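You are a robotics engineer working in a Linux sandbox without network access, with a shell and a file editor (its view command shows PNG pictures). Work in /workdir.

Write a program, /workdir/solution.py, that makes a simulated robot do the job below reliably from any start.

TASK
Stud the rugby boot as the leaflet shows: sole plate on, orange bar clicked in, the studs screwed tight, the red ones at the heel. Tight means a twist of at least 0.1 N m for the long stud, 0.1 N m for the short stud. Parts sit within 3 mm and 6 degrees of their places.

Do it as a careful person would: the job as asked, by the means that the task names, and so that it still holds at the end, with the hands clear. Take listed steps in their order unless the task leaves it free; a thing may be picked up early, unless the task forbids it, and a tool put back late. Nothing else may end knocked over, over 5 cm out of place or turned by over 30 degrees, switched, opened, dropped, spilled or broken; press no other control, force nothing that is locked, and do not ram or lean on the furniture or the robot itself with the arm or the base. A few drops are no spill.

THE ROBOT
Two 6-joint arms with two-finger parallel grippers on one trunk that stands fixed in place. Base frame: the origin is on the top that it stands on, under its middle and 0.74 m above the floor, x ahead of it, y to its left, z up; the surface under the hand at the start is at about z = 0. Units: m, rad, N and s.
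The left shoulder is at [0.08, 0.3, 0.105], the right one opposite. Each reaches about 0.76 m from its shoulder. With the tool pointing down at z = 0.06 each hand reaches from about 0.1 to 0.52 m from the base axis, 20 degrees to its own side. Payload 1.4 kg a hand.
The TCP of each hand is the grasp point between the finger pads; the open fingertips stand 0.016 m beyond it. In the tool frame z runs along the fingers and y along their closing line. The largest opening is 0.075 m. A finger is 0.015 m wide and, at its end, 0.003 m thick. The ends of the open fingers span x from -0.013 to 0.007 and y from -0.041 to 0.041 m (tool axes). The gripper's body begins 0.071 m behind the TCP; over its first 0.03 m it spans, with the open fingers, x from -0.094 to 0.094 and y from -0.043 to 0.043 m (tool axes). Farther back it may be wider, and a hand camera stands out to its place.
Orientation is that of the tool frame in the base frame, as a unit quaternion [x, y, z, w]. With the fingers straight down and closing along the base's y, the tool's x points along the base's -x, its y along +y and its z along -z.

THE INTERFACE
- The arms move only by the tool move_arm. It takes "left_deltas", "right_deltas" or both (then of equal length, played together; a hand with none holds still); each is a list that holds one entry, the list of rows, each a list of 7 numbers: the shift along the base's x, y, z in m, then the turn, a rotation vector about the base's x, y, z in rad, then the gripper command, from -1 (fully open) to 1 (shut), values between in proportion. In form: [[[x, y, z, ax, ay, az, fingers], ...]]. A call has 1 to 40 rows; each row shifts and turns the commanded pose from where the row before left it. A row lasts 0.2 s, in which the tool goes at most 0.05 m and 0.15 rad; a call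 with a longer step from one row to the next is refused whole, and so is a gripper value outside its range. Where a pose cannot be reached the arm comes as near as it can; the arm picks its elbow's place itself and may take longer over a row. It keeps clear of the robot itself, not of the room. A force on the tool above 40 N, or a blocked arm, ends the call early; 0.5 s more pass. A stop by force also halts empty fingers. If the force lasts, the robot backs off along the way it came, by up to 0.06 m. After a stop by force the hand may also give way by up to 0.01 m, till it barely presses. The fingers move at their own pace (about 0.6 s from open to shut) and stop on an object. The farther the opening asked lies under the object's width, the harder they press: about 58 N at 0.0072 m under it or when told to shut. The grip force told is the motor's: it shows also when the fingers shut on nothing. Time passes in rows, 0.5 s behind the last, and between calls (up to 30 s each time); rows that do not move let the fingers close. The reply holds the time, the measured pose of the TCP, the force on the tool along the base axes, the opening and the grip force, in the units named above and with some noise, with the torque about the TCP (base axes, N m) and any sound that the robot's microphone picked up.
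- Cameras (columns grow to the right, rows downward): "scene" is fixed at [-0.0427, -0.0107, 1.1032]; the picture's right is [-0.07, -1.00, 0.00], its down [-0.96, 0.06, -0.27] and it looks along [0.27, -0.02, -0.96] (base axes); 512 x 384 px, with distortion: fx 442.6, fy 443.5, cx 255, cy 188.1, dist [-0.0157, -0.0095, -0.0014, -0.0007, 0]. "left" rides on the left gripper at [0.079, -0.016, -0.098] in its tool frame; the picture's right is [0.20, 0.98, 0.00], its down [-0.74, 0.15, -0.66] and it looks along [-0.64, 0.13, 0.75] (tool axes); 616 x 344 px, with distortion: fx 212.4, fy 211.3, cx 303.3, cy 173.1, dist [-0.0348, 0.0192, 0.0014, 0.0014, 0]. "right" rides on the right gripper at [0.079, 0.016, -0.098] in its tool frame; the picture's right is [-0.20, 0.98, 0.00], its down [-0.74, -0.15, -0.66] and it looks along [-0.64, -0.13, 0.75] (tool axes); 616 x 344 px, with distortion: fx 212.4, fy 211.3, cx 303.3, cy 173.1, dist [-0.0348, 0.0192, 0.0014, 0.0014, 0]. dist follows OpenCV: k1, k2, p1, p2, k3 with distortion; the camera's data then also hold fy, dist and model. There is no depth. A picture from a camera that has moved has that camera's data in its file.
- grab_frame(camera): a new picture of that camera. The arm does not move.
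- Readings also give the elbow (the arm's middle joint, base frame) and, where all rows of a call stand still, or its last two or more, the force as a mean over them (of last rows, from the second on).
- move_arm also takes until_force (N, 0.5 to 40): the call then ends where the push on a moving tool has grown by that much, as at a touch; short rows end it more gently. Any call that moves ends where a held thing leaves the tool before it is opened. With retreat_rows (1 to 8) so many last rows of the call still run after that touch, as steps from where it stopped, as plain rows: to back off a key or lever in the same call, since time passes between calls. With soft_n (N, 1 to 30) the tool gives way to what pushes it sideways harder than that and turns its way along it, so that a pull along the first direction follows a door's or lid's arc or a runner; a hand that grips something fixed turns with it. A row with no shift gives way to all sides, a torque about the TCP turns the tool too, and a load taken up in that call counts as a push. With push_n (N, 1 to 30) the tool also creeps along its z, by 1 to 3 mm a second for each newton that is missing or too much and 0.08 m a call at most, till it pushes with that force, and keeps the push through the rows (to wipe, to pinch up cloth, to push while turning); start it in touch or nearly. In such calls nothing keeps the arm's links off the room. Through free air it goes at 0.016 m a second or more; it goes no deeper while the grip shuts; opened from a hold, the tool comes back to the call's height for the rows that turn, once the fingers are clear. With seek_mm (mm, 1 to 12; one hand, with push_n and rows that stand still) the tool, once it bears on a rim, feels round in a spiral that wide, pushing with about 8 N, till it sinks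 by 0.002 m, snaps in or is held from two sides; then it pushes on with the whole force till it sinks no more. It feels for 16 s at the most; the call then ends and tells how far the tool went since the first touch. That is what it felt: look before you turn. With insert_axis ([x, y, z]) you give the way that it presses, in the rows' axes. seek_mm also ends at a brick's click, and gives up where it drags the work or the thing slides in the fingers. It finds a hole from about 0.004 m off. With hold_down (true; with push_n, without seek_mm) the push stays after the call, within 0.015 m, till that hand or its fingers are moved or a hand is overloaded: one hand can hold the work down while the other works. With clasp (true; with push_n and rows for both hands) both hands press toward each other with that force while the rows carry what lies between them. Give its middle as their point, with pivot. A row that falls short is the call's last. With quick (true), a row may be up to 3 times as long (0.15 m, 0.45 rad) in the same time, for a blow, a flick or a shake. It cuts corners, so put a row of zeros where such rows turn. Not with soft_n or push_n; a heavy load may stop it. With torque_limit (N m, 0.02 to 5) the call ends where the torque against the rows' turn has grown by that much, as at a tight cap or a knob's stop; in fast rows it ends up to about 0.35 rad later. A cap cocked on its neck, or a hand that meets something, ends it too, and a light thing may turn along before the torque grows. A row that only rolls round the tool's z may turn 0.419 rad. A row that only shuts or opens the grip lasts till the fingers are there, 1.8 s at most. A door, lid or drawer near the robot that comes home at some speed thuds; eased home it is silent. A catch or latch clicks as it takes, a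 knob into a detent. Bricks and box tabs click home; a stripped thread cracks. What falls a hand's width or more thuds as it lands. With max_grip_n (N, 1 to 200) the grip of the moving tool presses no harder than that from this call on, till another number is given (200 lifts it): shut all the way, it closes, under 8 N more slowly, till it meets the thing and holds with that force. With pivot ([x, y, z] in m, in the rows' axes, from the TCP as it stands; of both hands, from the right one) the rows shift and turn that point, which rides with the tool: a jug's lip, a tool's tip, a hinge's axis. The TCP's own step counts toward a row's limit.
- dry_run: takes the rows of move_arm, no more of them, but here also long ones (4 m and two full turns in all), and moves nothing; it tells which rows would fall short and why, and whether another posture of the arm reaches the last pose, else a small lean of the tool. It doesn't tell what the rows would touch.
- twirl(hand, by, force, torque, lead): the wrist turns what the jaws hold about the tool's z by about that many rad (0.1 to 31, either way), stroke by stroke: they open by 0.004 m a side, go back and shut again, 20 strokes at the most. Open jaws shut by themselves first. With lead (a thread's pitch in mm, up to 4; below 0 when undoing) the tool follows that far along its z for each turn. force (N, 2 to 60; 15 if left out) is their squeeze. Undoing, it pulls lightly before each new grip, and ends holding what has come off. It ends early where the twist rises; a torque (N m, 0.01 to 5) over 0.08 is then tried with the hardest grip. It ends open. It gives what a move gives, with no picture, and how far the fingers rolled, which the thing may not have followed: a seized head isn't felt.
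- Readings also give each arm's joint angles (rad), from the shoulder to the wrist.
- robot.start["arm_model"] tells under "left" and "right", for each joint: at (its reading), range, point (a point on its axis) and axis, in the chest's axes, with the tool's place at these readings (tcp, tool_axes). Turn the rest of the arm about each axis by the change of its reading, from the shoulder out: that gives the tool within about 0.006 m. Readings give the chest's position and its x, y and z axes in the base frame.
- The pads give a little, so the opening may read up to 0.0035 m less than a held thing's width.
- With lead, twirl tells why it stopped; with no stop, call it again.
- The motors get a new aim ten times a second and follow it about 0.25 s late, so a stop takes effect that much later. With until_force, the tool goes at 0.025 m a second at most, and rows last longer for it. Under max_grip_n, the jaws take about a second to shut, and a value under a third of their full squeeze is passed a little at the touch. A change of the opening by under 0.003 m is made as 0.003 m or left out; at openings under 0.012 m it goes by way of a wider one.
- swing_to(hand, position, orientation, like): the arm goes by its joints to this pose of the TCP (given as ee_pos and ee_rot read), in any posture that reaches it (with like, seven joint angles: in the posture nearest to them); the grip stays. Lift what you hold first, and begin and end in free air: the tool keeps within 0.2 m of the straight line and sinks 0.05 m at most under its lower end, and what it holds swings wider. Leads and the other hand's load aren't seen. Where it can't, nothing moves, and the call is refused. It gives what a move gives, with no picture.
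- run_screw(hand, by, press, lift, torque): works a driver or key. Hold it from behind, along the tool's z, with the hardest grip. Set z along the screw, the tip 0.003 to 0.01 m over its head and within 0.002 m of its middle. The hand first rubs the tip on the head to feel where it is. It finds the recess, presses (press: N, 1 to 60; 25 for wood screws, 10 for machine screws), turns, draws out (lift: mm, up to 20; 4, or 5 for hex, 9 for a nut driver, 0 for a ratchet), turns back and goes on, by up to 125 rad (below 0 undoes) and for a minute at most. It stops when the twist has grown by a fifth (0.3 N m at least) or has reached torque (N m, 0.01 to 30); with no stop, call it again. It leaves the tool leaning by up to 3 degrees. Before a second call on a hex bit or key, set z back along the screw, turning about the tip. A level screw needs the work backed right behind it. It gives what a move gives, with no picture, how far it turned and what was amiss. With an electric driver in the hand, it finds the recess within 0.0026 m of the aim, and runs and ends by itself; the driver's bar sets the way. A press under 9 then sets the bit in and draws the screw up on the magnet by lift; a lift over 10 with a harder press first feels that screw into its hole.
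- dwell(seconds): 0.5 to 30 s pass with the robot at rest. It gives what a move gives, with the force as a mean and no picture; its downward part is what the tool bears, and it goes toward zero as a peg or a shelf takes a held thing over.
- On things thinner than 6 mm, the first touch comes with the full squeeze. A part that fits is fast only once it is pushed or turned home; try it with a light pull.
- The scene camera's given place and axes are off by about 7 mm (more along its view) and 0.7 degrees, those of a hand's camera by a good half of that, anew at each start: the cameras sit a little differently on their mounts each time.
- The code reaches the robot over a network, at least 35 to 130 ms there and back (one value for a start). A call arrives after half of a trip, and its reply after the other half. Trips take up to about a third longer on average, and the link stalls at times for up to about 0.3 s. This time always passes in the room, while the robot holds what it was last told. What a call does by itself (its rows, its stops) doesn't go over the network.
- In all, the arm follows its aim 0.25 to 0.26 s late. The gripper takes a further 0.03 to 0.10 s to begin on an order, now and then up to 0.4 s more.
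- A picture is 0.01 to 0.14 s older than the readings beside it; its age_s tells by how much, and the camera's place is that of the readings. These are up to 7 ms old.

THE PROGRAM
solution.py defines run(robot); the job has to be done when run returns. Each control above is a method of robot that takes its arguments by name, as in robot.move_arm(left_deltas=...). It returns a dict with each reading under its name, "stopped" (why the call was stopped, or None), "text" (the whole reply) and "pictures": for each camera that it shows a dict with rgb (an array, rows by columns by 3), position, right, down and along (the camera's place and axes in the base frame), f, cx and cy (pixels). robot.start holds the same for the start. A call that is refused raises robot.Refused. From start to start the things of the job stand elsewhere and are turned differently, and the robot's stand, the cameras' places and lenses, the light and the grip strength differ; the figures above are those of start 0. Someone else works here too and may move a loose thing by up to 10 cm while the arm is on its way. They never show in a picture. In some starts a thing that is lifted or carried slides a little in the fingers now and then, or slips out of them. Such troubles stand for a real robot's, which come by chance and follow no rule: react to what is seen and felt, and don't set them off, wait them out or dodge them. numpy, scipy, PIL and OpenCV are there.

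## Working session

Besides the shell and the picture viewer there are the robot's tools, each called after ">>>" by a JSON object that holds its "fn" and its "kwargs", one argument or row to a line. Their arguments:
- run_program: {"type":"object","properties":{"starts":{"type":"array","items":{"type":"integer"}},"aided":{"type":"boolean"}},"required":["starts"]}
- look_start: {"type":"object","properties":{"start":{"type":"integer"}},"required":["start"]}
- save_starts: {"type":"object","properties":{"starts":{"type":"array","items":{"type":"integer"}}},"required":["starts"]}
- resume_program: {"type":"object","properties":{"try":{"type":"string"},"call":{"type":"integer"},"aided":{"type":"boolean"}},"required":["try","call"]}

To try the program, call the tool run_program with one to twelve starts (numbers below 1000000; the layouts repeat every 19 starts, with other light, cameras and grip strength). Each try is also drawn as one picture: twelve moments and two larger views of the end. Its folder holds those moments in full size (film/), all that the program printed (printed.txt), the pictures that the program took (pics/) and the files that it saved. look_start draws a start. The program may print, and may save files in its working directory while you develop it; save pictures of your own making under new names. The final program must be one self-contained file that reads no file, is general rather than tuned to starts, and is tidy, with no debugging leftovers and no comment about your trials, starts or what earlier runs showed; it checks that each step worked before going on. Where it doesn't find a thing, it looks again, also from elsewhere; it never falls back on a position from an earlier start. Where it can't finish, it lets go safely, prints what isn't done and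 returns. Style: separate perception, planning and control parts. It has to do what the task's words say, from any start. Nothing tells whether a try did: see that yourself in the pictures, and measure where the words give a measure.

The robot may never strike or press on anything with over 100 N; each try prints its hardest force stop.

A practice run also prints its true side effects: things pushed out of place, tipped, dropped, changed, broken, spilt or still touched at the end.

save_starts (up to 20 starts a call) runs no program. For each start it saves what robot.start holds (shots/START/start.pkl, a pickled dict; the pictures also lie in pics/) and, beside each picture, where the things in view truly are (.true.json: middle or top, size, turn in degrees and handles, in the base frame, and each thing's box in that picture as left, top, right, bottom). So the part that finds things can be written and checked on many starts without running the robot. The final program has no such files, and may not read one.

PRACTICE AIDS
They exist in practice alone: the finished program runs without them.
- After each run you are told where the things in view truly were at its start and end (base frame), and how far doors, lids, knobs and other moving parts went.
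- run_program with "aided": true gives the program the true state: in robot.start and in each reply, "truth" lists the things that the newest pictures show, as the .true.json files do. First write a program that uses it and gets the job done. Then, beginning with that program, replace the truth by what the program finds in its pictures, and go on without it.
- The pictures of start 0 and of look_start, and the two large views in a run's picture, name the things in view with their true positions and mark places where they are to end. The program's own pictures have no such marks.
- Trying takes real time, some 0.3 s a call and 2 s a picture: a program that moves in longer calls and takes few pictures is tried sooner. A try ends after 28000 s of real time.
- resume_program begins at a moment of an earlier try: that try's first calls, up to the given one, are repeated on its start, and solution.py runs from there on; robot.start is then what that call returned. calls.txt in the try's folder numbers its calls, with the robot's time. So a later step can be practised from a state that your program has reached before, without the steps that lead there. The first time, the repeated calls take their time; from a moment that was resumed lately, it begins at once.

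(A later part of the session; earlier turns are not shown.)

```bash
cd /workdir; cat dev/p3_vision.py dev/p4_parts.py dev/p5_map.py
```

```text
# ======================================================================================
# Perception: pictures, edge models and their fit
# ======================================================================================

MM = 0.001
# Corners (mm) of one finger, with y from its pad, and of the gripper's body.
FINGER_HULL = MM * np.array([(5, 0, 16.8), (-7.3, 0, 11.8), (7, 2.5, 15.5), (10, 20, -50), (11, 0, -60),
                             (11, 21, -70), (-52, 0, -46), (-52, 0, -70)])
BODY_HULL = MM * np.array([(x, y, z) for x, z in ((12, -63), (-40, -60), (12, -95)) for y in (-58, 58)])


WORK_AREA = ((-0.1, 0.9), (-0.7, 0.7))


class View:
    """A hand camera's picture and the arm's state. Poses named M are those of things in the camera's frame."""

    def __init__(self, picture, calibration=None, q=None, lag=None, opening=None):
        self.calibration, self.q, self.lag, self.opening = calibration, q, lag, opening
        self.rgb = cv2.GaussianBlur(np.asarray(picture["rgb"], np.float32), (0, 0), 0.6)
        self.focal = np.array([picture["f"], picture.get("fy", picture["f"])])
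        self.centre = np.array([picture["cx"], picture["cy"]])
        self.dist = np.array(picture.get("dist", [0] * 5), float)
        self.open = np.zeros(self.rgb.shape[:2], np.float32)
        self.open[2:-2, 2:-2] = 1

    def project(self, points):
        depth = np.maximum(points[..., 2], 1e-3)
        x, y = np.clip(points[..., 0] / depth, -3, 3), np.clip(points[..., 1] / depth, -3, 3)
        k1, k2, p1, p2, k3 = self.dist
        r2 = np.minimum(x * x + y * y, 3.5)
        gain = 1 + r2 * (k1 + r2 * (k2 + r2 * k3))
        bent = np.stack([x * gain + 2 * p1 * x * y + p2 * (r2 + 2 * x * x),
                         y * gain + 2 * p2 * x * y + p1 * (r2 + 2 * y * y)], axis=-1)
        return np.where(points[..., 2:] > 0.005, bent * self.focal + self.centre, -999.0)

    @property
    def camera(self):
        return self.calibration.camera(self.q, self.lag)

    def pixels(self, points):
        """Where points of the base frame lie in the picture."""
        return self.project(apply(inv(self.camera), points))

    def rays(self, pixels):
        K = np.array([[self.focal[0], 0, self.centre[0]], [0, self.focal[1], self.centre[1]], [0, 0, 1]])
        flat = cv2.undistortPoints(np.reshape(pixels, (-1, 1, 2)).astype(float), K, self.dist)[:, 0]
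        return np.c_[flat, np.ones(len(flat))]

    def sample(self, image, pixels):
        grid = np.asarray(pixels, np.float32).reshape(len(pixels), -1, 2)
        values = cv2.remap(image, grid, None, cv2.INTER_LINEAR)
        return values.reshape(pixels.shape[:-1] + image.shape[2:])

    def sees(self, pixels):
        return self.sample(self.open, pixels) > 0.99

    def silhouette(self, corners, grow=0):
        """The picture's pixels that a convex body with these corners (camera frame) covers."""
        mask = np.zeros(self.open.shape, np.uint8)
        corners = corners[corners[:, 2] > 0.01]
        if len(corners) >= 3:
            share = np.linspace(0, 1, 5)[:, None, None, None]
            points = (share * corners[:, None] + (1 - share) * corners).reshape(-1, 3)
            cv2.fillConvexPoly(mask, cv2.convexHull(np.round(self.project(points)).astype(np.int32)), 1)
        return cv2.dilate(mask, np.ones((2 * grow + 1,) * 2, np.uint8)) > 0

    def without(self, bodies, grow=1):
        """The same view with what these convex bodies hide marked as unseen."""
        view = copy.copy(self)
        view.open = self.open.copy()
        for corners in bodies:
            view.open[self.silhouette(corners, grow)] = 0
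        return view

    def hide_balls(self, centres, radii):
        centres = apply(inv(self.camera), centres)
        for centre, pixel, radius in zip(centres, self.project(centres), radii):
            if centre[2] > radius:
                size = 1.1 * self.focal[0] * radius * norm(centre) / centre[2] ** 2
                cv2.circle(self.open, tuple(map(int, pixel)), int(size), 0, -1)

    def past_hand(self, grow=2):
        finger = FINGER_HULL + (0, self.opening / 2, 0)
        to_lens = inv(self.calibration.lens())
        return self.without([apply(to_lens, body) for body in (finger, finger * (1, -1, 1), BODY_HULL)], grow)


class Edges:
    """Points on edges, the edges' directions, and the colour by which the left side outshines the right."""

    def __init__(self, points, along, colour):
        self.points, self.along, self.colour = points, along, np.broadcast_to(colour, points.shape)

    def __add__(self, other):
        return Edges(*(np.vstack(pair) for pair in zip(self.parts(), other.parts())))

    def __getitem__(self, which):
        return Edges(*(part[which] for part in self.parts()))

    def parts(self):
        return self.points, self.along, self.colour

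    def moved(self, T):
        return Edges(apply(T, self.points), self.along @ T[:3, :3].T, self.colour)

    def seen_from(self, eye):
        return self


def line_edges(corners, spacing, colour=(0, 0, 0), closed=False):
    corners = np.array(corners, float)
    if corners.shape[1] == 2:
        corners = np.c_[corners, np.zeros(len(corners))]
    points, along = [], []
    for a, b in list(zip(corners, np.roll(corners, -1, axis=0)))[:None if closed else -1]:
        count = max(1, round(norm(b - a) / spacing))
        points += [a + (b - a) * (k + 0.5) / count for k in range(count)]
        along += [(b - a) / norm(b - a)] * count
    return Edges(np.array(points), np.array(along), colour)


def hole_edges(centres, radius, colour, count=10):
    out = np.array([direction(angle) for angle in np.arange(count) * 2 * np.pi / count])
    points = np.array(centres)[:, None] + radius * out
    return Edges(points.reshape(-1, 3), np.tile(np.cross(out, Z), (len(centres), 1)), colour)


class Slab:
    """A flat thing: its outline, which shows at its lower side where its wall is in sight, and its marks."""

    def __init__(self, outline, thickness, marks):
        self.outline, self.thickness, self.marks = outline, thickness, marks

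    def seen_from(self, eye):
        points, along, colour = self.outline.parts()
        walled = (np.cross(along, Z) * (eye - points)).sum(1) > 0
        outline = Edges(points - self.thickness * walled[:, None] * Z, along, colour)
        return outline if self.marks is None else outline + self.marks


def edge_pixels(view, edges, M):
    """Where edges lie in the picture, and the unit vectors across them toward their right side."""
    points = apply(M, edges.points)
    pixels = view.project(points)
    step = view.project(points + 1e-4 * edges.along @ M[:3, :3].T) - pixels
    return pixels, step[:, ::-1] * (-1, 1) / (norm(step)[:, None] + 1e-12)


def match_edges(view, edges, M, reach, faint=2.0):
    """For each edge point in sight, the shift (px) across the edge to the likeliest step in the picture."""
    pixels, across = edge_pixels(view, edges, M)
    offsets = np.arange(-reach - 1, reach + 1.01, 0.5)
    ladder = pixels[:, None] + offsets[:, None] * across[:, None]
    profile, seen = view.sample(view.rgb, ladder), view.sees(ladder)
    slope = profile[:, :-2] - profile[:, 2:]
    strength = norm(slope) * (np.einsum("nmc,nc->nm", slope, edges.colour) >= 0)
    before, peak, after = strength[:, :-2], strength[:, 1:-1], strength[:, 2:]
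    offsets = offsets[2:-2]
    merit = np.sqrt(peak) * np.exp(-0.5 * (offsets / (0.8 * reach)) ** 2)
    merit *= (peak >= before) & (peak > after) & (peak > faint) & seen[:, :-4] & seen[:, 4:]
    best = np.arange(len(pixels)), merit.argmax(1)
    bend = np.minimum(before[best] - 2 * peak[best] + after[best], -1e-6)
    shift = offsets[best[1]] + 0.25 * (before[best] - after[best]) / bend
    return pixels, across, shift, np.where(merit[best] > 0, peak[best], 0), seen[:, len(offsets) // 2 + 2]


@dataclass
class Fit:
    """A thing's pose in a camera's frame, the covariance of its twist, and how much of it matched."""
    M: np.ndarray
    cover: np.ndarray
    matched: int
    share: float


def track(view, model, M, spread, reaches=(6, 3, 2, 1.5), noise=0.5):
    """Fit a model's edges to the picture, from a pose M whose twist is known within `spread`."""
    start, prior = M, np.diag(1 / np.square(spread))
    for reach in reaches:
        edges = model.seen_from(inv(M)[:3, 3])
        pixels, across, shift, strength, seen = match_edges(view, edges, M, reach)
        aim = pixels + shift[:, None] * across
        for _ in range(3):
            points = apply(M, edges.points)
            depth = np.maximum(points[:, 2:], 0.005)
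            gain = across * view.focal / depth
            gain = np.c_[gain, -(gain * points[:, :2]).sum(1, keepdims=True) / depth] @ M[:3, :3]
            J = np.c_[gain, np.cross(edges.points, gain)]
            miss = ((aim - view.project(points)) * across).sum(1)
            weight = strength / (strength + 4) / (1 + (miss / (0.4 * reach)) ** 2) ** 2 / noise ** 2
            cover = np.linalg.inv(J.T @ (weight[:, None] * J) + prior)
            M = M @ twist(cover @ (J.T @ (weight * miss) - prior @ untwist(inv(start) @ M)))
    matched = int(((strength > 0) & (abs(miss) < 0.7)).sum())
    return Fit(M, cover, matched, matched / max(seen.sum(), 1))


def search(views, kind, count):
    """The likeliest poses of a thing that stands on the table, from the contrast across its outline."""
    edges, cell = kind.model.outline, kind.cell
    edges = edges[np.linspace(0, len(edges.points) - 1, 44).astype(int)]
    left = 0.9 * cell * np.cross(Z, edges.along)
    pairs = apply(kind.rest, np.stack([edges.points + left, edges.points - left], axis=1))
    heights, level = np.unique(pairs[..., 2].round(2 if np.ptp(pairs[..., 2]) > 0.01 else 3), return_inverse=True)
    rim = int(norm(pairs[..., :2]).max() / cell) + 2
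    xs, ys = (np.arange(low - rim * cell, high + rim * cell, cell) for low, high in WORK_AREA)
    yaws = np.arange(0, 2 * np.pi, np.radians(5))
    score = np.zeros((len(yaws), len(xs) - 2 * rim, len(ys) - 2 * rim), np.float32)
    for view in views:
        shade = np.log(np.maximum(view.rgb @ edges.colour[0].astype(np.float32), 0) + 10) / 0.3
        shade[view.open == 0] = np.nan
        maps = []
        for height in heights:
            pixels = view.pixels(np.stack(np.meshgrid(xs, ys, [height], indexing="ij"), axis=-1)[:, :, 0])
            maps.append(np.where(view.sees(pixels), view.sample(shade, pixels), np.float32(np.nan)))
        for sheet, yaw in zip(score, yaws):
            corners = rim + np.round((pairs @ rot(yaw * Z).T)[..., :2] / cell).astype(int)
            for levels, pair in zip(level.reshape(-1, 2), corners):
                bright, dark = (maps[k][i:i + len(sheet), j:j + sheet.shape[1]] for k, (i, j) in zip(levels, pair))
                sheet += cv2.patchNaNs(np.clip(bright - dark, -1, 1), 0)
    found = []
    for _ in range(count):
        k, i, j = np.unravel_index(score.argmax(), score.shape)
        found.append(flat_pose(xs[i + rim], ys[j + rim], yaws[k]) @ kind.rest)
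        score[abs(wrap(yaws - yaws[k])) < 0.5, max(i - 5, 0):i + 6, max(j - 5, 0):j + 6] = -np.inf
    return found

# ======================================================================================
# Perception: what the things look like
# ======================================================================================

WHITE, WARM = (0, 0, 1), (1, 0, -1)
# Plate and boot share a frame: x toward the toe, z = 0 at the top of the seated plate and of the inserts.
PLATE_OUTLINE = MM * np.array([
    (-143.3, 5.3), (-143.4, -5.4), (-136.7, -20.3), (-129.3, -26.6), (-119.7, -31.4), (-102.1, -34.3),
    (-86.5, -33.8), (-74.6, -31.3), (-46, -22.9), (-34.9, -22.7), (-21.3, -27.1), (7.6, -42.4), (26.1, -48.9),
    (39.7, -51.6), (65.2, -52.8), (76.9, -52.3), (92.4, -49), (110.3, -43.9), (124.8, -36.7), (134.2, -27.4),
    (139.9, -15.7), (139.9, -4.2), (133.6, 8.5), (125.1, 17.7), (115.8, 24.6), (101.2, 32.4), (79.6, 40.8),
    (66.1, 43.6), (42.1, 46.1), (29.2, 45.2), (15.6, 41.8), (6.5, 38.2), (-20.5, 23.8), (-34.1, 20.3),
    (-46.6, 21.5), (-72.4, 30.7), (-84.8, 33.7), (-97.6, 34.7), (-112, 33.1), (-120.7, 31), (-129.1, 26.8),
    (-136.5, 20.6)])
INSOLE_OUTLINE = MM * np.array([
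    (-126.6, 0), (-122.7, -8.5), (-114.9, -13.2), (-95.9, -16.4), (-38.7, -17.8), (-9.6, -22.6), (20.5, -29.3),
    (43.1, -33.2), (72, -34), (93.2, -29.9), (110.5, -23.8), (119.2, -17.5), (123.3, -10.2), (120, -3.6),
    (114.3, 2.8), (105, 9.7), (76.4, 22.3), (59.8, 25.5), (35.5, 27.8), (13.2, 24), (-8.2, 19), (-27.1, 16.4),
    (-45.7, 15.9), (-63.8, 16.6), (-92.3, 17), (-114.5, 13.6), (-122.7, 8.8)])
INSOLE_DEPTH = 0.0045
HOLES = MM * np.array([(-106.6, 21.4, 0), (-106.6, -21.4, 0), (35.2, 27.3, 0), (35.2, -32.5, 0),
                       (94.6, 18.2, 0), (94.6, -31.7, 0)])
SLOT, SLOT_HALF = MM * np.array([-38.6, -1.1, 0]), MM * np.array([30.4, 7.3])
PLATE_THICKNESS = 0.005
HOLDER_HALF = MM * np.array([80, 55])
HOLDER_TOP = 0.015
HOLDER_HOLES = MM * np.array([(x, y, 0) for x in (-52, 0, 52) for y in (-27, 27)])
LEAFLET_SIZE = (0.42, 0.297)
LEAFLET_LEAN = np.radians(27)


def rectangle(low, high):
    return np.array([low, (high[0], low[1]), high, (low[0], high[1])], float)


@dataclass
class Kind:
    """A kind of flat thing: its edges, its pose over its place on the table and how surely it has that pose,
    the grid on which it is searched, and how many edge points make a sighting."""
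    model: Slab
    rest: np.ndarray
    spread: tuple
    cell: float
    enough: int


KINDS = {
    "boot": Kind(Slab(line_edges(INSOLE_OUTLINE, 0.006, WARM, True).moved(pose(-INSOLE_DEPTH * Z)), 0,
                      hole_edges(HOLES, 0.0026, WARM, 8)),
                 pose((0, 0, 0.143)), (1, 1, 0.002, 0.002, 0.002, 3), 0.006, 45),
    "leaflet": Kind(Slab(line_edges(rectangle((-LEAFLET_SIZE[0] / 2, 0), (LEAFLET_SIZE[0] / 2, LEAFLET_SIZE[1])),
                                    0.015, WHITE, True), 0, None),
                    pose((0, 0, 0), rot((np.pi / 2 - LEAFLET_LEAN) * X)), (1, 1, 1, 0.03, 3, 3), 0.015, 35),
    "plate": Kind(Slab(line_edges(PLATE_OUTLINE, 0.007, WHITE, True), PLATE_THICKNESS,
                       hole_edges(HOLES, 0.0059, WHITE)
                       + line_edges(rectangle(SLOT[:2] - SLOT_HALF, SLOT[:2] + SLOT_HALF)[::-1], 0.006, WHITE, True)),
                  pose((0, 0, 0.017)), (1, 1, 0.0005, 0.004, 0.003, 3), 0.006, 55),
    "holder": Kind(Slab(line_edges(rectangle(-HOLDER_HALF, HOLDER_HALF), 0.008, WARM, True), HOLDER_TOP,
                        hole_edges(HOLDER_HOLES, 0.003, WARM, 6)),
                   pose((0, 0, HOLDER_TOP)), (1, 1, 0.0005, 0.002, 0.002, 3), 0.007, 40),
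}
# Boxes round the things, in their own frames; the first is the part that hides others.
BULK = {
    "boot": [((-0.146, -0.056, -0.1), (0.142, 0.049, 0)), ((-0.15, -0.09, -0.143), (0.15, 0.06, -0.07))],
    "leaflet": [((-0.212, 0, -0.004), (0.212, 0.3, 0.002)), ((-0.212, 0, -0.1), (0.212, 0.25, 0))],
    "plate": [((-0.144, -0.053, -0.017), (0.14, 0.047, 0))],
    "holder": [((*-HOLDER_HALF, -HOLDER_TOP), (*HOLDER_HALF, 0))],
}
FINGER_LINES = MM * np.array([[(2.6, 0, 15.8), (-7.3, 0, 11.8), (-40.2, 0, -31.4)],
                              [(9.2, 16.7, -41.5), (8.1, 6.6, -14.3), (7.05, 2.4, 14.0)]])


def finger_edges(opening):
    lines = FINGER_LINES + (0, opening / 2, 0)
    edges = [line_edges(line, 0.003, (1, 0, -0.7)) for line in (*lines[:, ::-1], *(lines * (1, -1, 1)))]
    return sum(edges[1:], edges[0])

# ======================================================================================
# Perception: the map, which calibrates the arms as it grows
# ======================================================================================


class Thing:
    """Something in one place; once it has moved, a new Thing stands for it."""

    def __init__(self, name, T, spread, rest=None):
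        self.name, self.T, self.spread = name, T, np.array(spread, float)
        self.rest = T if rest is None else rest


class Sighting:
    """A fit as a measurement. Without a thing it is one of the fingers, and tells how the camera is mounted."""

    SLOP = np.array([0.0002] * 3 + [0.0012] * 3)          # what the calibration leaves open of a camera's pose

    def __init__(self, view, fit, thing=None):
        self.calibration, self.q, self.lag, self.thing = view.calibration, view.q, view.lag, thing
        self.back = inv(fit.M)
        R, lever = self.back[:3, :3], np.cross(self.back[:3, 3], self.back[:3, :3].T).T
        slop = np.block([[R, lever], [0 * R, R]]) * self.SLOP * (thing is not None)
        self.whiten = np.linalg.inv(np.linalg.cholesky(fit.cover + slop @ slop.T))


class Map:
    def __init__(self, calibrations):
        self.calibrations, self.sightings = list(calibrations), []

    def add(self, view, fit, thing=None):
        self.sightings.append(Sighting(view, fit, thing))

    def adjust(self, rounds=2):
        """Move the things and calibrate the arms so that all sightings agree (robust Gauss-Newton)."""
        things = list(dict.fromkeys(s.thing for s in self.sightings if s.thing is not None))
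        size, first = Calibration.SPREAD.size, Calibration.SPREAD.size * len(self.calibrations)
        for _ in range(rounds):
            spread = np.concatenate([Calibration.SPREAD.ravel()] * len(self.calibrations) + [t.spread for t in things])
            off = np.concatenate([(c.values - c.USUAL).ravel() for c in self.calibrations]
                                 + [untwist(inv(t.rest) @ t.T) for t in things])
            normal, pull = np.diag(spread ** -2), off / spread ** 2
            for k, calibration in enumerate(self.calibrations):
                own = [s for s in self.sightings if s.calibration is calibration]
                for sighting, miss, J in zip(own, *self.linearise(calibration, own)):
                    columns = np.arange(k * size, (k + 1) * size)
                    if sighting.thing is not None:
                        columns = np.r_[columns, first + 6 * things.index(sighting.thing) + np.arange(6)]
                    J, weight = J[:, :len(columns)], 1 / (1 + miss @ miss / 30)
                    normal[np.ix_(columns, columns)] += weight * J.T @ J
                    pull[columns] += weight * J.T @ miss
                    sighting.misfit = norm(miss)
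            step = -np.linalg.solve(normal, pull)
            for calibration, change in zip(self.calibrations, step[:first].reshape(-1, *Calibration.SPREAD.shape)):
                calibration.values = calibration.values + change
            for thing, change in zip(things, step[first:].reshape(-1, 6)):
                thing.T = thing.T @ twist(change)

    @staticmethod
    def linearise(calibration, sightings, tiny=1e-6):
        """The sightings' whitened misfits, and their slopes by the arm's values and by each thing's twist."""
        if not sightings:
            return [], []
        q, lag, back, whiten = (np.array([getattr(s, name) for s in sightings]) for name in ("q", "lag", "back", "whiten"))
        fixed = np.array([s.thing is not None for s in sightings])[:, None, None]
        places = np.array([np.eye(4) if s.thing is None else s.thing.T for s in sightings])

        def misfit(values, nudge=np.eye(4)):
            camera = np.where(fixed, calibration.camera(q, lag, values), calibration.lens(values))
            return (whiten @ untwist(back @ inv(camera) @ places @ nudge)[..., None])[..., 0]

        values = calibration.values
        miss = misfit(values)
        moved = [misfit(values + change.reshape(values.shape)) for change in tiny * np.eye(values.size)]
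        moved += [misfit(values, twist(change)) for change in tiny * np.eye(6)]
        return miss, (np.stack(moved, axis=-1) - miss[..., None]) / tiny
```

```bash
cd /workdir; cat dev/p7_scene.py dev/p6_arm.py dev/p8_job.py dev/dbg.py dev/y1.py
```

```text
# ======================================================================================
# Perception: the scene
# ======================================================================================

WIDE = np.array([0.02] * 3 + [0.08] * 3)
NARROW = np.array([0.004] * 3 + [0.02] * 3)


def box_corners(box):
    return apply(box.T, box.half * [(x, y, z) for x in (-1, 1) for y in (-1, 1) for z in (-1, 1)])


class Scene:
    """What is known of the room, from the hands' pictures."""

    def __init__(self, arms):
        self.arms, self.map = arms, Map(arm.calibration for arm in arms)
        self.things, self.views = {}, []

    def frame(self, name):
        return self.things[name].T

    def furniture(self):
        """Boxes round the large things, by name."""
        boxes = {"mast": [Box(pose(), (-0.1, -0.06, 0), (0.07, 0.06, 1.2))]}
        for name, thing in self.things.items():
            boxes[name] = [Box(thing.T, low, high) for low, high in BULK.get(name, ())]
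        return boxes

    def look(self, arm):
        """A picture of this arm's camera, with its own hand and the other arm marked as unseen."""
        view = arm.look()
        if view.opening > FULL_OPENING - 0.001:
            self.see_fingers(view)
        view = view.past_hand()
        for other in self.arms:
            if other is not arm:
                shape = other.shape()
                view.hide_balls(shape.balls(other.q[None])[0], shape.radii + 0.01)
        return view

    def see_fingers(self, view):
        edges, M = finger_edges(FULL_OPENING), inv(view.calibration.lens())
        known = sum(s.thing is None and s.calibration is view.calibration for s in self.map.sightings)
        shifts = [(0, 0)] if known > 1 else [(x, y) for x in (-0.004, 0, 0.004) for y in (-0.004, 0, 0.004)]
        fits = [track(view, edges, shifted(M, (x, y, 0)), [0.005] * 3 + [0.012] * 3, (7, 4, 2, 1.5)) for x, y in shifts]
        fit = max(fits, key=lambda fit: fit.matched)
        if fit.share > 0.7 and known < 5:
            self.map.add(view, fit)
            self.map.adjust(1)

    def unobstructed(self, view, name):
        """The view without what the leaflet and the boot hide of a thing."""
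        hiding = {"leaflet": ("boot",), "boot": ()}.get(name, ("boot", "leaflet"))
        boxes, to_camera = self.furniture(), inv(view.camera)
        return view.without([apply(to_camera, box_corners(boxes[key][0])) for key in hiding if key in boxes])

    def follow(self, view, name, spread=NARROW):
        """Fit a known thing near its place; a good fit goes into the map."""
        M = inv(view.camera) @ self.frame(name)
        fit = track(self.unobstructed(view, name), KINDS[name].model, M, spread)
        if fit.share < 0.6 or fit.matched < KINDS[name].enough:
            return None
        self.map.add(view, fit, self.things[name])
        return fit

    def discover(self, view, name):
        """Search a whole picture for a thing. It counts as a new one unless it is about where it was."""
        kind, seen = KINDS[name], self.unobstructed(view, name)
        fits = [track(seen, kind.model, inv(view.camera) @ T, WIDE, (8, 5, 3, 2, 1.5)) for T in search([seen], kind, 3)]
        for fit in sorted(fits, key=lambda fit: -fit.matched):
            T = view.camera @ fit.M
            place = T @ inv(kind.rest)
            if fit.share > 0.7 and fit.matched > 1.3 * kind.enough and abs(place[2, 3]) < 0.04 and place[2, 2] > 0.98:
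                known = self.things.get(name)
                if known is None or norm(known.T[:3, 3] - T[:3, 3]) > 0.08:
                    rest = flat_pose(*place[:2, 3], heading(place[:, 0])) @ kind.rest
                    self.things[name] = Thing(name, rest, kind.spread)
                elif known.T[:3, 0] @ T[:3, 0] < 0:
                    fit = track(seen, kind.model, fit.M @ pose(rotation=rot(np.pi * Z)), NARROW)
                self.map.add(view, fit, self.things[name])
                return fit
        return None

    def take_in(self, view):
        """Look for all the large things in a picture."""
        for name in KINDS:
            if (name in self.things and self.follow(view, name)) or self.discover(view, name):
                self.map.adjust()
        self.views.append(view)

# ======================================================================================
# Control: one arm
# ======================================================================================


class Trouble(Exception):
    """A step did not go as planned; it may be tried again."""


class Arm:
    """Moves one arm by joint paths. Its joints are soft and stick, so each aim leads its joint a little."""

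    FRICTION = np.array([0.006, 0.014, 0.013, 0.012, 0.011, 0.010])       # rad
    STIFFNESS = np.array([80, 80, 80, 10, 5, 5])                           # N m / rad
    MOUNTS = {"left": (0.07864, -0.0162, -0.0977, -0.6, -0.4881, 1.3049),
              "right": (0.07864, 0.0162, -0.0977, -0.515, -0.6322, 1.6907)}

    def __init__(self, robot, hand):
        self.robot, self.hand = robot, hand
        self.chain = Chain(robot.start["arm_model"][hand], np.array(robot.start["chest position"]))
        self.calibration = Calibration(self.chain, twist(np.array(self.MOUNTS[hand])))
        self.friction, self.offset = self.FRICTION.copy(), np.zeros(6)
        self.q, self.lag = None, np.zeros(6)
        self.read(robot.start)
        self.aim, self.fingers, self.load = self.q.copy(), 1 - 2 * self.opening / FULL_OPENING, ()

    def read(self, reply):
        q = (np.array(reply[self.hand + "_joint angles"])[self.chain.JOINTS] - self.chain.zero) * self.chain.sign
        J = self.chain.jacobian(q)[:3]
        miss = reply[self.hand + "_ee_pos"] - self.chain.forward(q)[:3, 3]
        q = q + J.T @ np.linalg.solve(J @ J.T + 0.35 ** 2 * np.eye(3), miss)
        if self.q is not None:
            self.lag = np.clip(self.lag + (abs(q - self.q) > 0.0012) * (q - self.q) / 0.003, -1, 1)
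        self.q, self.opening, self.reply = q, reply[self.hand + "_opening"], reply

    @property
    def tool(self):
        return self.calibration.tool(self.q, self.lag)

    def shape(self, opening=None, load=None):
        return Shape(self.chain, self.calibration.lens()[:3, 3], self.opening if opening is None else opening,
                     self.load if load is None else load)

    def motors(self, T):
        return self.calibration.motors(T)

    def look(self):
        picture = self.robot.grab_frame(camera=self.hand)["pictures"][self.hand]
        return View(picture, self.calibration, self.q, self.lag, self.opening)

    def play(self, aims, rest=1, fingers=None, **options):
        """Send joint aims as rows, then `rest` still rows. Returns why the robot stopped early, or None."""
        rows, last = [], self.chain.forward(self.aim)
        for k, aim in enumerate(aims):
            T = self.chain.forward(aim)
            step = np.r_[T[:3, 3] - last[:3, 3], rotvec(T[:3, :3] @ last[:3, :3].T)]
            count = int(max(1, np.ceil(norm(step[:3]) / 0.049), np.ceil(norm(step[3:]) / 0.148)))
            self.fingers = self.fingers if fingers is None else fingers[k]
            rows += [[*map(float, step / count), float(self.fingers)]] * count
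            self.aim, last = aim, T
        rows += [[0.0] * 6 + [float(self.fingers)]] * rest
        for first in range(0, len(rows), 40):
            self.read(self.robot.move_arm(**{self.hand + "_deltas": [rows[first:first + 40]]}, **options))
            if self.reply["stopped"]:
                self.aim, self.offset = self.q.copy(), np.zeros(6)
                return self.reply["stopped"]
        return None

    def leading(self, path):
        """The aims that take the joints along a path, and the way that each joint goes last."""
        aims, reached, way = [], self.q, np.zeros(6)
        for q in path:
            moves = abs(q - reached) > 0.0008
            reached, way = np.where(moves, q, reached), np.where(moves, np.sign(q - reached), way)
            aims.append(reached + self.offset + way * self.friction)
        return np.array(aims), way

    def drive(self, path, touching=False, rest=1, **options):
        """Go along a joint path, one point a row."""
        if not (self.chain.slack(path) > -0.002).all() and self.chain.slack(path).min() < self.chain.slack(self.q):
            raise Trouble("the arm does not reach there")
        aims, way = self.leading(path)
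        stopped = self.play(aims, rest, **options)
        if stopped and not options:
            raise Trouble(stopped)
        if not touching and not stopped:
            short = np.clip(path[-1] - self.q, -0.012, 0.012) * abs(way)
            self.offset += 0.3 * short
            self.friction = np.clip(self.friction + 0.2 * short * way, 0.4 * self.FRICTION, 2 * self.FRICTION)
        return stopped

    def follow(self, poses, **options):
        """Take the tool through these true poses."""
        path, lag, last = [], self.lag, self.motors(self.tool)
        for q in self.motors(poses):
            lag, last = np.clip(lag + (q - last) / 0.003, -1, 1), q
            path.append(q - self.calibration.values[2] * lag)
        return self.drive(np.array(path), **options)

    def line(self, T, step=0.012, point=PINCH, **options):
        return self.follow(between(self.tool, T, step, point), **options)

    def travel(self, goal, obstacles, step=0.035):
        """Go to a joint vector by a free path."""
        corners = find_path(self.shape(), self.q, goal, obstacles)
        if corners is None:
            raise Trouble("no free path")
        self.drive(paced(self.chain, [self.q, *corners], step), rest=2)

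    def grip(self, opening, rest=1, **options):
        self.fingers = float(np.clip(1 - 2 * opening / FULL_OPENING, -1, 1))
        self.play([], rest, **options)
        return self.opening

# ======================================================================================
# The job
# ======================================================================================

# Joint vectors of the left arm with the hand above everything and its camera on the table.
OVERVIEWS = np.array([(-0.5, -0.4, 1.45, 1.45, 0, 0), (-0.35, 0.05, 1.2, 1.45, -0.7, 1.9),
                      (0.35, -0.2, 1.4, 1.45, -0.5, 1.8), (-0.7, -0.2, 1.3, 1.45, 0.6, -1.8)])
REST = np.array([0.1, -0.45, 1.6, 1.3, 0, 0])
MIRROR = {"left": np.ones(6), "right": np.array([-1, 1, 1, 1, -1, -1])}


class Job:
    def __init__(self, robot):
        self.arms = [Arm(robot, hand) for hand in HANDS]
        self.scene = Scene(self.arms)

    def obstacles(self, arm, but=()):
        boxes = [box for name, own in self.scene.furniture().items() if name not in but for box in own]
        other = next(other for other in self.arms if other is not arm)
        shape = other.shape()
        return boxes + [Balls(shape.balls(other.q[None])[0], shape.radii + 0.01)]

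    def survey(self):
        for arm in self.arms:
            arm.fingers = -1
            arm.drive(paced(arm.chain, [arm.q, arm.q - (0, 0.7, 0, 0, 0, 0), REST * MIRROR[arm.hand]], 0.035))
        for arm in self.arms:
            for q in OVERVIEWS:
                arm.drive(paced(arm.chain, [arm.q, q * MIRROR[arm.hand]], 0.04), rest=2)
                self.scene.take_in(self.scene.look(arm))
            arm.drive(paced(arm.chain, [arm.q, REST * MIRROR[arm.hand]], 0.04))

    def go_look(self, arm, point, distance, side=None, slant=0.5):
        """Bring the camera to look at a point, as nearly as may be toward `side` and this far off the vertical."""
        lens, obstacles = arm.calibration.lens(), self.obstacles(arm)
        spot = apply(lens, distance * np.array([0, -0.3, 0.954]))
        poses = np.array([at(point, tool_axes(yaw, lean), spot)
                          for yaw in np.radians(np.arange(0, 360, 15)) for lean in np.arange(-0.6, 0.9, 0.15)])
        q = arm.motors(poses)
        poses, q = poses[arm.chain.slack(q) > 0.06], q[arm.chain.slack(q) > 0.06]
        if len(q):
            eyes = (poses @ lens)[:, :3, 3]
            way = (point - eyes) / distance
            sight = point - way[:, None] * np.linspace(0.03, distance, 12)[:, None]
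            cost = abs(np.arccos(-way[:, 2]) - slant) + norm((q - arm.q) * JOINT_WEIGHT)
            cost += 0 if side is None else 0.5 * abs(wrap(np.arctan2(way[:, 1], way[:, 0]) - side))
            cost += 5 * (np.min([obstacle.distance(sight).min(1) for obstacle in obstacles], axis=0) < 0.005)
            cost[arm.shape().clearance(q, obstacles) < 0.015] = np.inf
            if np.isfinite(cost.min()):
                arm.travel(q[cost.argmin()], obstacles)
                return self.scene.look(arm)
        raise Trouble("no place to look from")

import pickle,time,traceback
np.set_printoptions(precision=4, suppress=True, linewidth=170)
LOG=[]; TRUTH={}
_look=Arm.look; _read=Arm.read; _play=Arm.play
class Spy:
    def __init__(s,r): s.r=r; s.start=r.start; s.Refused=r.Refused; s.truth=[]; s.clock=0; s.tag=''
    def __getattr__(s,n):
        def f(**k):
            r=getattr(s.r,n)(**k); s.clock=r.get('clock',s.clock)
            if r.get('truth'): s.truth=r['truth']
            if n=='grab_frame': s.pic=r['pictures'][k['camera']]
            return r
        return f
def look(arm):
    v=_look(arm); p=dict(arm.robot.pic); p['rgb']=cv2.imencode('.png',p['rgb'])[1]
    LOG.append(('view',dict(hand=arm.hand,pic=p,q=arm.q,lag=arm.lag,opening=arm.opening,truth=arm.robot.truth,clock=arm.robot.clock,tag=arm.robot.tag,values=arm.calibration.values))); return v
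def play(arm,aims,*a,**k):
    q0=arm.q; r=_play(arm,aims,*a,**k)
    LOG.append(('play',dict(hand=arm.hand,q0=q0,aims=np.array(aims),aim=arm.aim,q=arm.q,stopped=r,k=k,clock=arm.robot.clock,tag=arm.robot.tag,friction=arm.friction.copy(),offset=arm.offset.copy(),tool=arm.tool,opening=arm.opening,force=arm.reply[arm.hand+'_wrist_force'],torque=arm.reply[arm.hand+'_wrist_torque'],truth=arm.robot.truth))); return r
Arm.look=look; Arm.play=play
def run(robot):
    robot=Spy(robot); LOG.append(('start',{k:v for k,v in robot.start.items() if k!='pictures'}))
    try: work(robot)
    finally: pickle.dump(LOG,open('log.pkl','wb'))
def work(robot):
    job=Job(robot); truth={}
    _l=job.scene.look
    def look(arm):
        v=_l(arm)
        for t in robot.truth: truth[(t['name'],round(t['centre'][0],2),round(t['centre'][1],2))]=t
        return v
    job.scene.look=look
    robot.tag='survey'; job.survey(); L,R=job.arms
    small=[t for t in truth.values() if t['name'] in('short stud','long stud','torsion bar')]
    _o=job.obstacles
    job.obstacles=lambda arm,but=(): _o(arm,but)+[Balls([t['centre'] for t in small],[0.03 if 'bar' in t['name'] else 0.016 for t in small])]
    def shot(arm,P,d,side,slant,tag):
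        robot.tag=tag
        try: v=job.go_look(arm,np.array(P),d,side,slant)
        except Trouble as e: LOG.append(('note',(tag,str(e)))); return
        if any([job.scene.follow(v,n) for n in job.scene.things]): job.scene.map.adjust()
    B=job.scene.frame('boot')
    for arm in job.arms:
        own=sorted([t for t in small if (t['centre'][1]>0)==(arm is L)],key=lambda t:t['centre'][1])
        for side in (-1.2,0.8): shot(arm,B[:3,3],0.24,side*(1 if arm is L else -1),0.8,'boot')
        for t in own:
            shot(arm,t['centre'],0.2,None,0.6,t['name']); shot(arm,t['centre'],0.16,np.radians(t['yaw']),0.2,t['name'])
        arm.travel(REST*MIRROR[arm.hand],job.obstacles(arm))
    print({n:(t.T[:3,3].round(3).tolist(),round(np.degrees(heading(t.T[:,0])))) for n,t in job.scene.things.items() if n in('boot',)},len(job.scene.things),[x[1] for x in LOG if x[0]=='note'])
```

>>> {"fn": "run_program", "kwargs": {
  "starts": [0,2,7],
  "aided": true
}}

```text
start 0: the program ran to its end; ended at 135 s after 58 calls; force stops 0; side effects: none; picture: runs/026_start0/film.png
truly, at the start (base frame, m): sole plate middle [0.509, 0.336, 0.015], turned -9.0 degrees; torsion bar middle [0.256, 0.108, 0.007], turned 61.0 degrees; long stud middle [0.43, -0.173, 0.009], turned 2.0 degrees; long stud middle [0.293, -0.332, 0.022], turned -90.0 degrees; short stud middle [0.152, -0.091, 0.009], turned -133.0 degrees; short stud middle [0.154, -0.168, 0.009], turned -71.0 degrees; short stud middle [0.428, -0.287, 0.009], turned 61.0 degrees; short stud middle [0.482, -0.372, 0.009], turned -43.0 degrees; stud holder middle [0.32, -0.28, 0.008], turned -90.0 degrees; sole plate rest middle [0.51, 0.34, 0.006], turned -9.0 degrees; leaflet middle [0.616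, -0.069, 0.133], turned -104.0 degrees
truly, at the end (base frame, m): sole plate middle [0.509, 0.336, 0.015], turned -9.0 degrees; torsion bar middle [0.205, 0.101, 0.007], turned 59.0 degrees; long stud middle [0.43, -0.173, 0.009], turned 2.0 degrees; long stud middle [0.293, -0.332, 0.022], turned -90.0 degrees; short stud middle [0.152, -0.091, 0.009], turned -133.0 degrees; short stud middle [0.154, -0.168, 0.009], turned -71.0 degrees; short stud middle [0.428, -0.287, 0.009], turned 61.0 degrees; short stud middle [0.482, -0.372, 0.009], turned -43.0 degrees; stud holder middle [0.32, -0.28, 0.008], turned -90.0 degrees; sole plate rest middle [0.51, 0.34, 0.006], turned -9.0 degrees
{'boot': ([0.363, -0.003, 0.143], -90)} 3 []

start 2: the program crashed; ended at 55 s after 20 calls; force stops 0; side effects: none; picture: runs/026_start2/film.png
truly, at the start (base frame, m): sole plate middle [0.735, -0.157, 0.015], turned -112.0 degrees; torsion bar middle [0.491, 0.121, 0.007], turned -107.0 degrees; long stud middle [0.287, -0.16, 0.009], turned 162.0 degrees; long stud middle [0.071, 0.113, 0.009], turned 52.0 degrees; short stud middle [0.265, 0.177, 0.009], turned 69.0 degrees; short stud middle [0.197, 0.115, 0.02], turned -153.0 degrees; short stud middle [0.225, -0.153, 0.009], turned -15.0 degrees; short stud middle [0.071, -0.045, 0.009], turned -123.0 degrees; leaflet middle [0.383, -0.396, 0.133], turned -179.0 degrees; stud holder middle [0.209, 0.091, 0.008], turned -153.0 degrees; sole plate rest middle [0.738, -0.158, 0.006], turned -112.0 degrees
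truly, at the end (base frame, m): sole plate middle [0.735, -0.157, 0.015], turned -112.0 degrees; torsion bar middle [0.491, 0.121, 0.007], turned -107.0 degrees; long stud middle [0.287, -0.16, 0.009], turned 162.0 degrees; long stud middle [0.071, 0.113, 0.009], turned 52.0 degrees; short stud middle [0.265, 0.177, 0.009], turned 69.0 degrees; short stud middle [0.197, 0.115, 0.02], turned -153.0 degrees; short stud middle [0.225, -0.153, 0.009], turned -15.0 degrees; short stud middle [0.071, -0.045, 0.009], turned -123.0 degrees; leaflet middle [0.383, -0.396, 0.133], turned -179.0 degrees; stud holder middle [0.209, 0.091, 0.008], turned -153.0 degrees
Traceback (most recent call last):
  File "solution.py", line 1044, in run
    try: work(robot)
         ~~~~^^^^^^^
  File "solution.py", line 1063, in work
    B=job.scene.frame('boot')
  File "solution.py", line 784, in frame
    return self.things[name].T
           ~~~~~~~~~~~^^^^^^
KeyError: 'boot'

start 7: the program ran to its end; ended at 145 s after 58 calls; force stops 0; side effects: none; picture: runs/026_start7/film.png
truly, at the start (base frame, m): sole plate middle [0.512, 0.452, 0.015], turned -15.0 degrees; torsion bar middle [0.382, 0.372, 0.007], turned 158.0 degrees; long stud middle [0.168, -0.101, 0.009], turned 126.0 degrees; short stud middle [0.221, 0.143, 0.009], turned 73.0 degrees; short stud middle [0.167, 0.106, 0.009], turned -176.0 degrees; short stud middle [0.259, -0.049, 0.009], turned -148.0 degrees; short stud middle [0.156, -0.221, 0.009], turned -43.0 degrees; sole plate rest middle [0.513, 0.456, 0.006], turned -15.0 degrees; leaflet middle [0.551, -0.039, 0.133], turned -138.0 degrees; stud holder middle [0.169, 0.0, 0.008], turned -135.0 degrees
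truly, at the end (base frame, m): sole plate middle [0.512, 0.452, 0.015], turned -15.0 degrees; torsion bar middle [0.382, 0.372, 0.007], turned 158.0 degrees; long stud middle [0.168, -0.101, 0.009], turned 126.0 degrees; short stud middle [0.221, 0.143, 0.009], turned 73.0 degrees; short stud middle [0.167, 0.106, 0.009], turned -176.0 degrees; short stud middle [0.259, -0.049, 0.009], turned -148.0 degrees; short stud middle [0.156, -0.221, 0.009], turned -43.0 degrees; sole plate rest middle [0.513, 0.456, 0.006], turned -15.0 degrees; stud holder middle [0.169, 0.0, 0.008], turned -135.0 degrees; leaflet middle [0.558, -0.047, 0.133], turned -135.0 degrees
{'boot': ([0.401, 0.163, 0.143], -134)} 2 []
```

View /workdir/runs/026_start0/film.png

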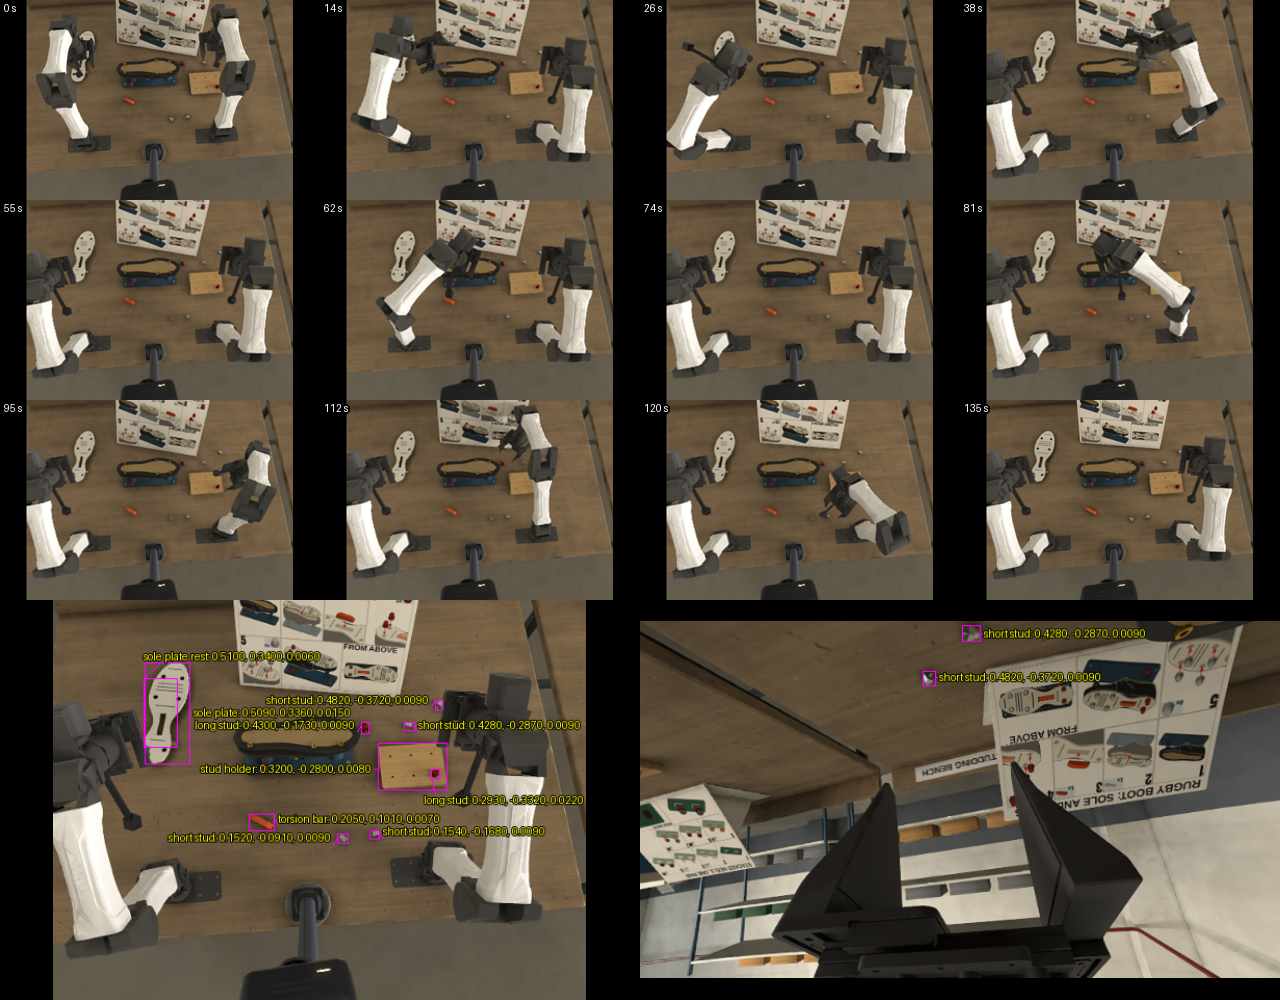

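```bash
cd /workdir; ls runs/026_start2 runs/026_start2/pics | head -40; cat tmp/k.py; cat tmp/mont.py; cat tmp/crop.py
```

```text
runs/026_start2:
calls.txt
film
film.png
log.pkl
pics
printed.txt
solution.py

runs/026_start2/pics:
000_left.json
000_left.png
000_right.json
000_right.png
000_scene.json
000_scene.png
005_left.json
005_left.png
008_left.json
008_left.png
010_left.json
010_left.png
013_left.json
013_left.png
017_right.json
017_right.png
020_right.json
020_right.png
022_right.json
022_right.png
025_right.json
025_right.png
exec(open('/workdir/tmp/common.py').read())
for f in ('p1_plan','p2_calib','cal0','x_arm'): exec(open(f'/workdir/dev/{f}.py').read())
CH={h:Chain(MODEL[h],np.array([0,0,0.105])) for h in HANDS}
from scipy.optimize import least_squares
for f in ('p3_vision','p4_parts','p5_map'): exec(open(f'/workdir/dev/{f}.py').read())
def draw(view,model,M,img=None,s=2,col=(0,255,0)):
    if img is None: img=cv2.resize(np.clip(255*(view.rgb/255)**0.75,0,255).astype(np.uint8),None,fx=s,fy=s,interpolation=cv2.INTER_CUBIC)
    e=model.seen_from(inv(M)[:3,3]); p,a=edge_pixels(view,e,M)
    for u in p:
        if u[0]>0: cv2.circle(img,tuple(int(x) for x in ((u+0.5)*s-0.5)*16),12,col,-1,cv2.LINE_AA,4)
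    return img
import cv2, numpy as np, sys
def mont(files, cols, out, scale=1):
    ims=[cv2.imread(f) for f in files]
    ims=[cv2.resize(i,None,fx=scale,fy=scale,interpolation=cv2.INTER_CUBIC) for i in ims]
    h=max(i.shape[0] for i in ims); w=max(i.shape[1] for i in ims)
    rows=(len(ims)+cols-1)//cols
    M=np.zeros((rows*h,cols*w,3),np.uint8)
    for k,i in enumerate(ims):
        M[(k//cols)*h:(k//cols)*h+i.shape[0],(k%cols)*w:(k%cols)*w+i.shape[1]]=i
        cv2.putText(M,files[k][-32:],((k%cols)*w+3,(k//cols)*h+14),0,0.45,(0,255,255),1)
    cv2.imwrite(out,M)
if __name__=='__main__':
    mont(sys.argv[4:],int(sys.argv[2]),sys.argv[1],float(sys.argv[3]))
import cv2,numpy as np,sys
def crops(specs,out,cols=3,size=600):
    ims=[]
    for f,x,y,r in specs:
        I=cv2.imread(f) if isinstance(f,str) else f
        s=size/(2*r)
        M=np.array([[s,0,size/2-s*x],[0,s,size/2-s*y]])
        ims.append(cv2.warpAffine(I,M,(size,size),flags=cv2.INTER_CUBIC))
    while len(ims)%cols: ims.append(ims[0]*0)
    cv2.imwrite(out,np.vstack([np.hstack(ims[i:i+cols]) for i in range(0,len(ims),cols)]))
```

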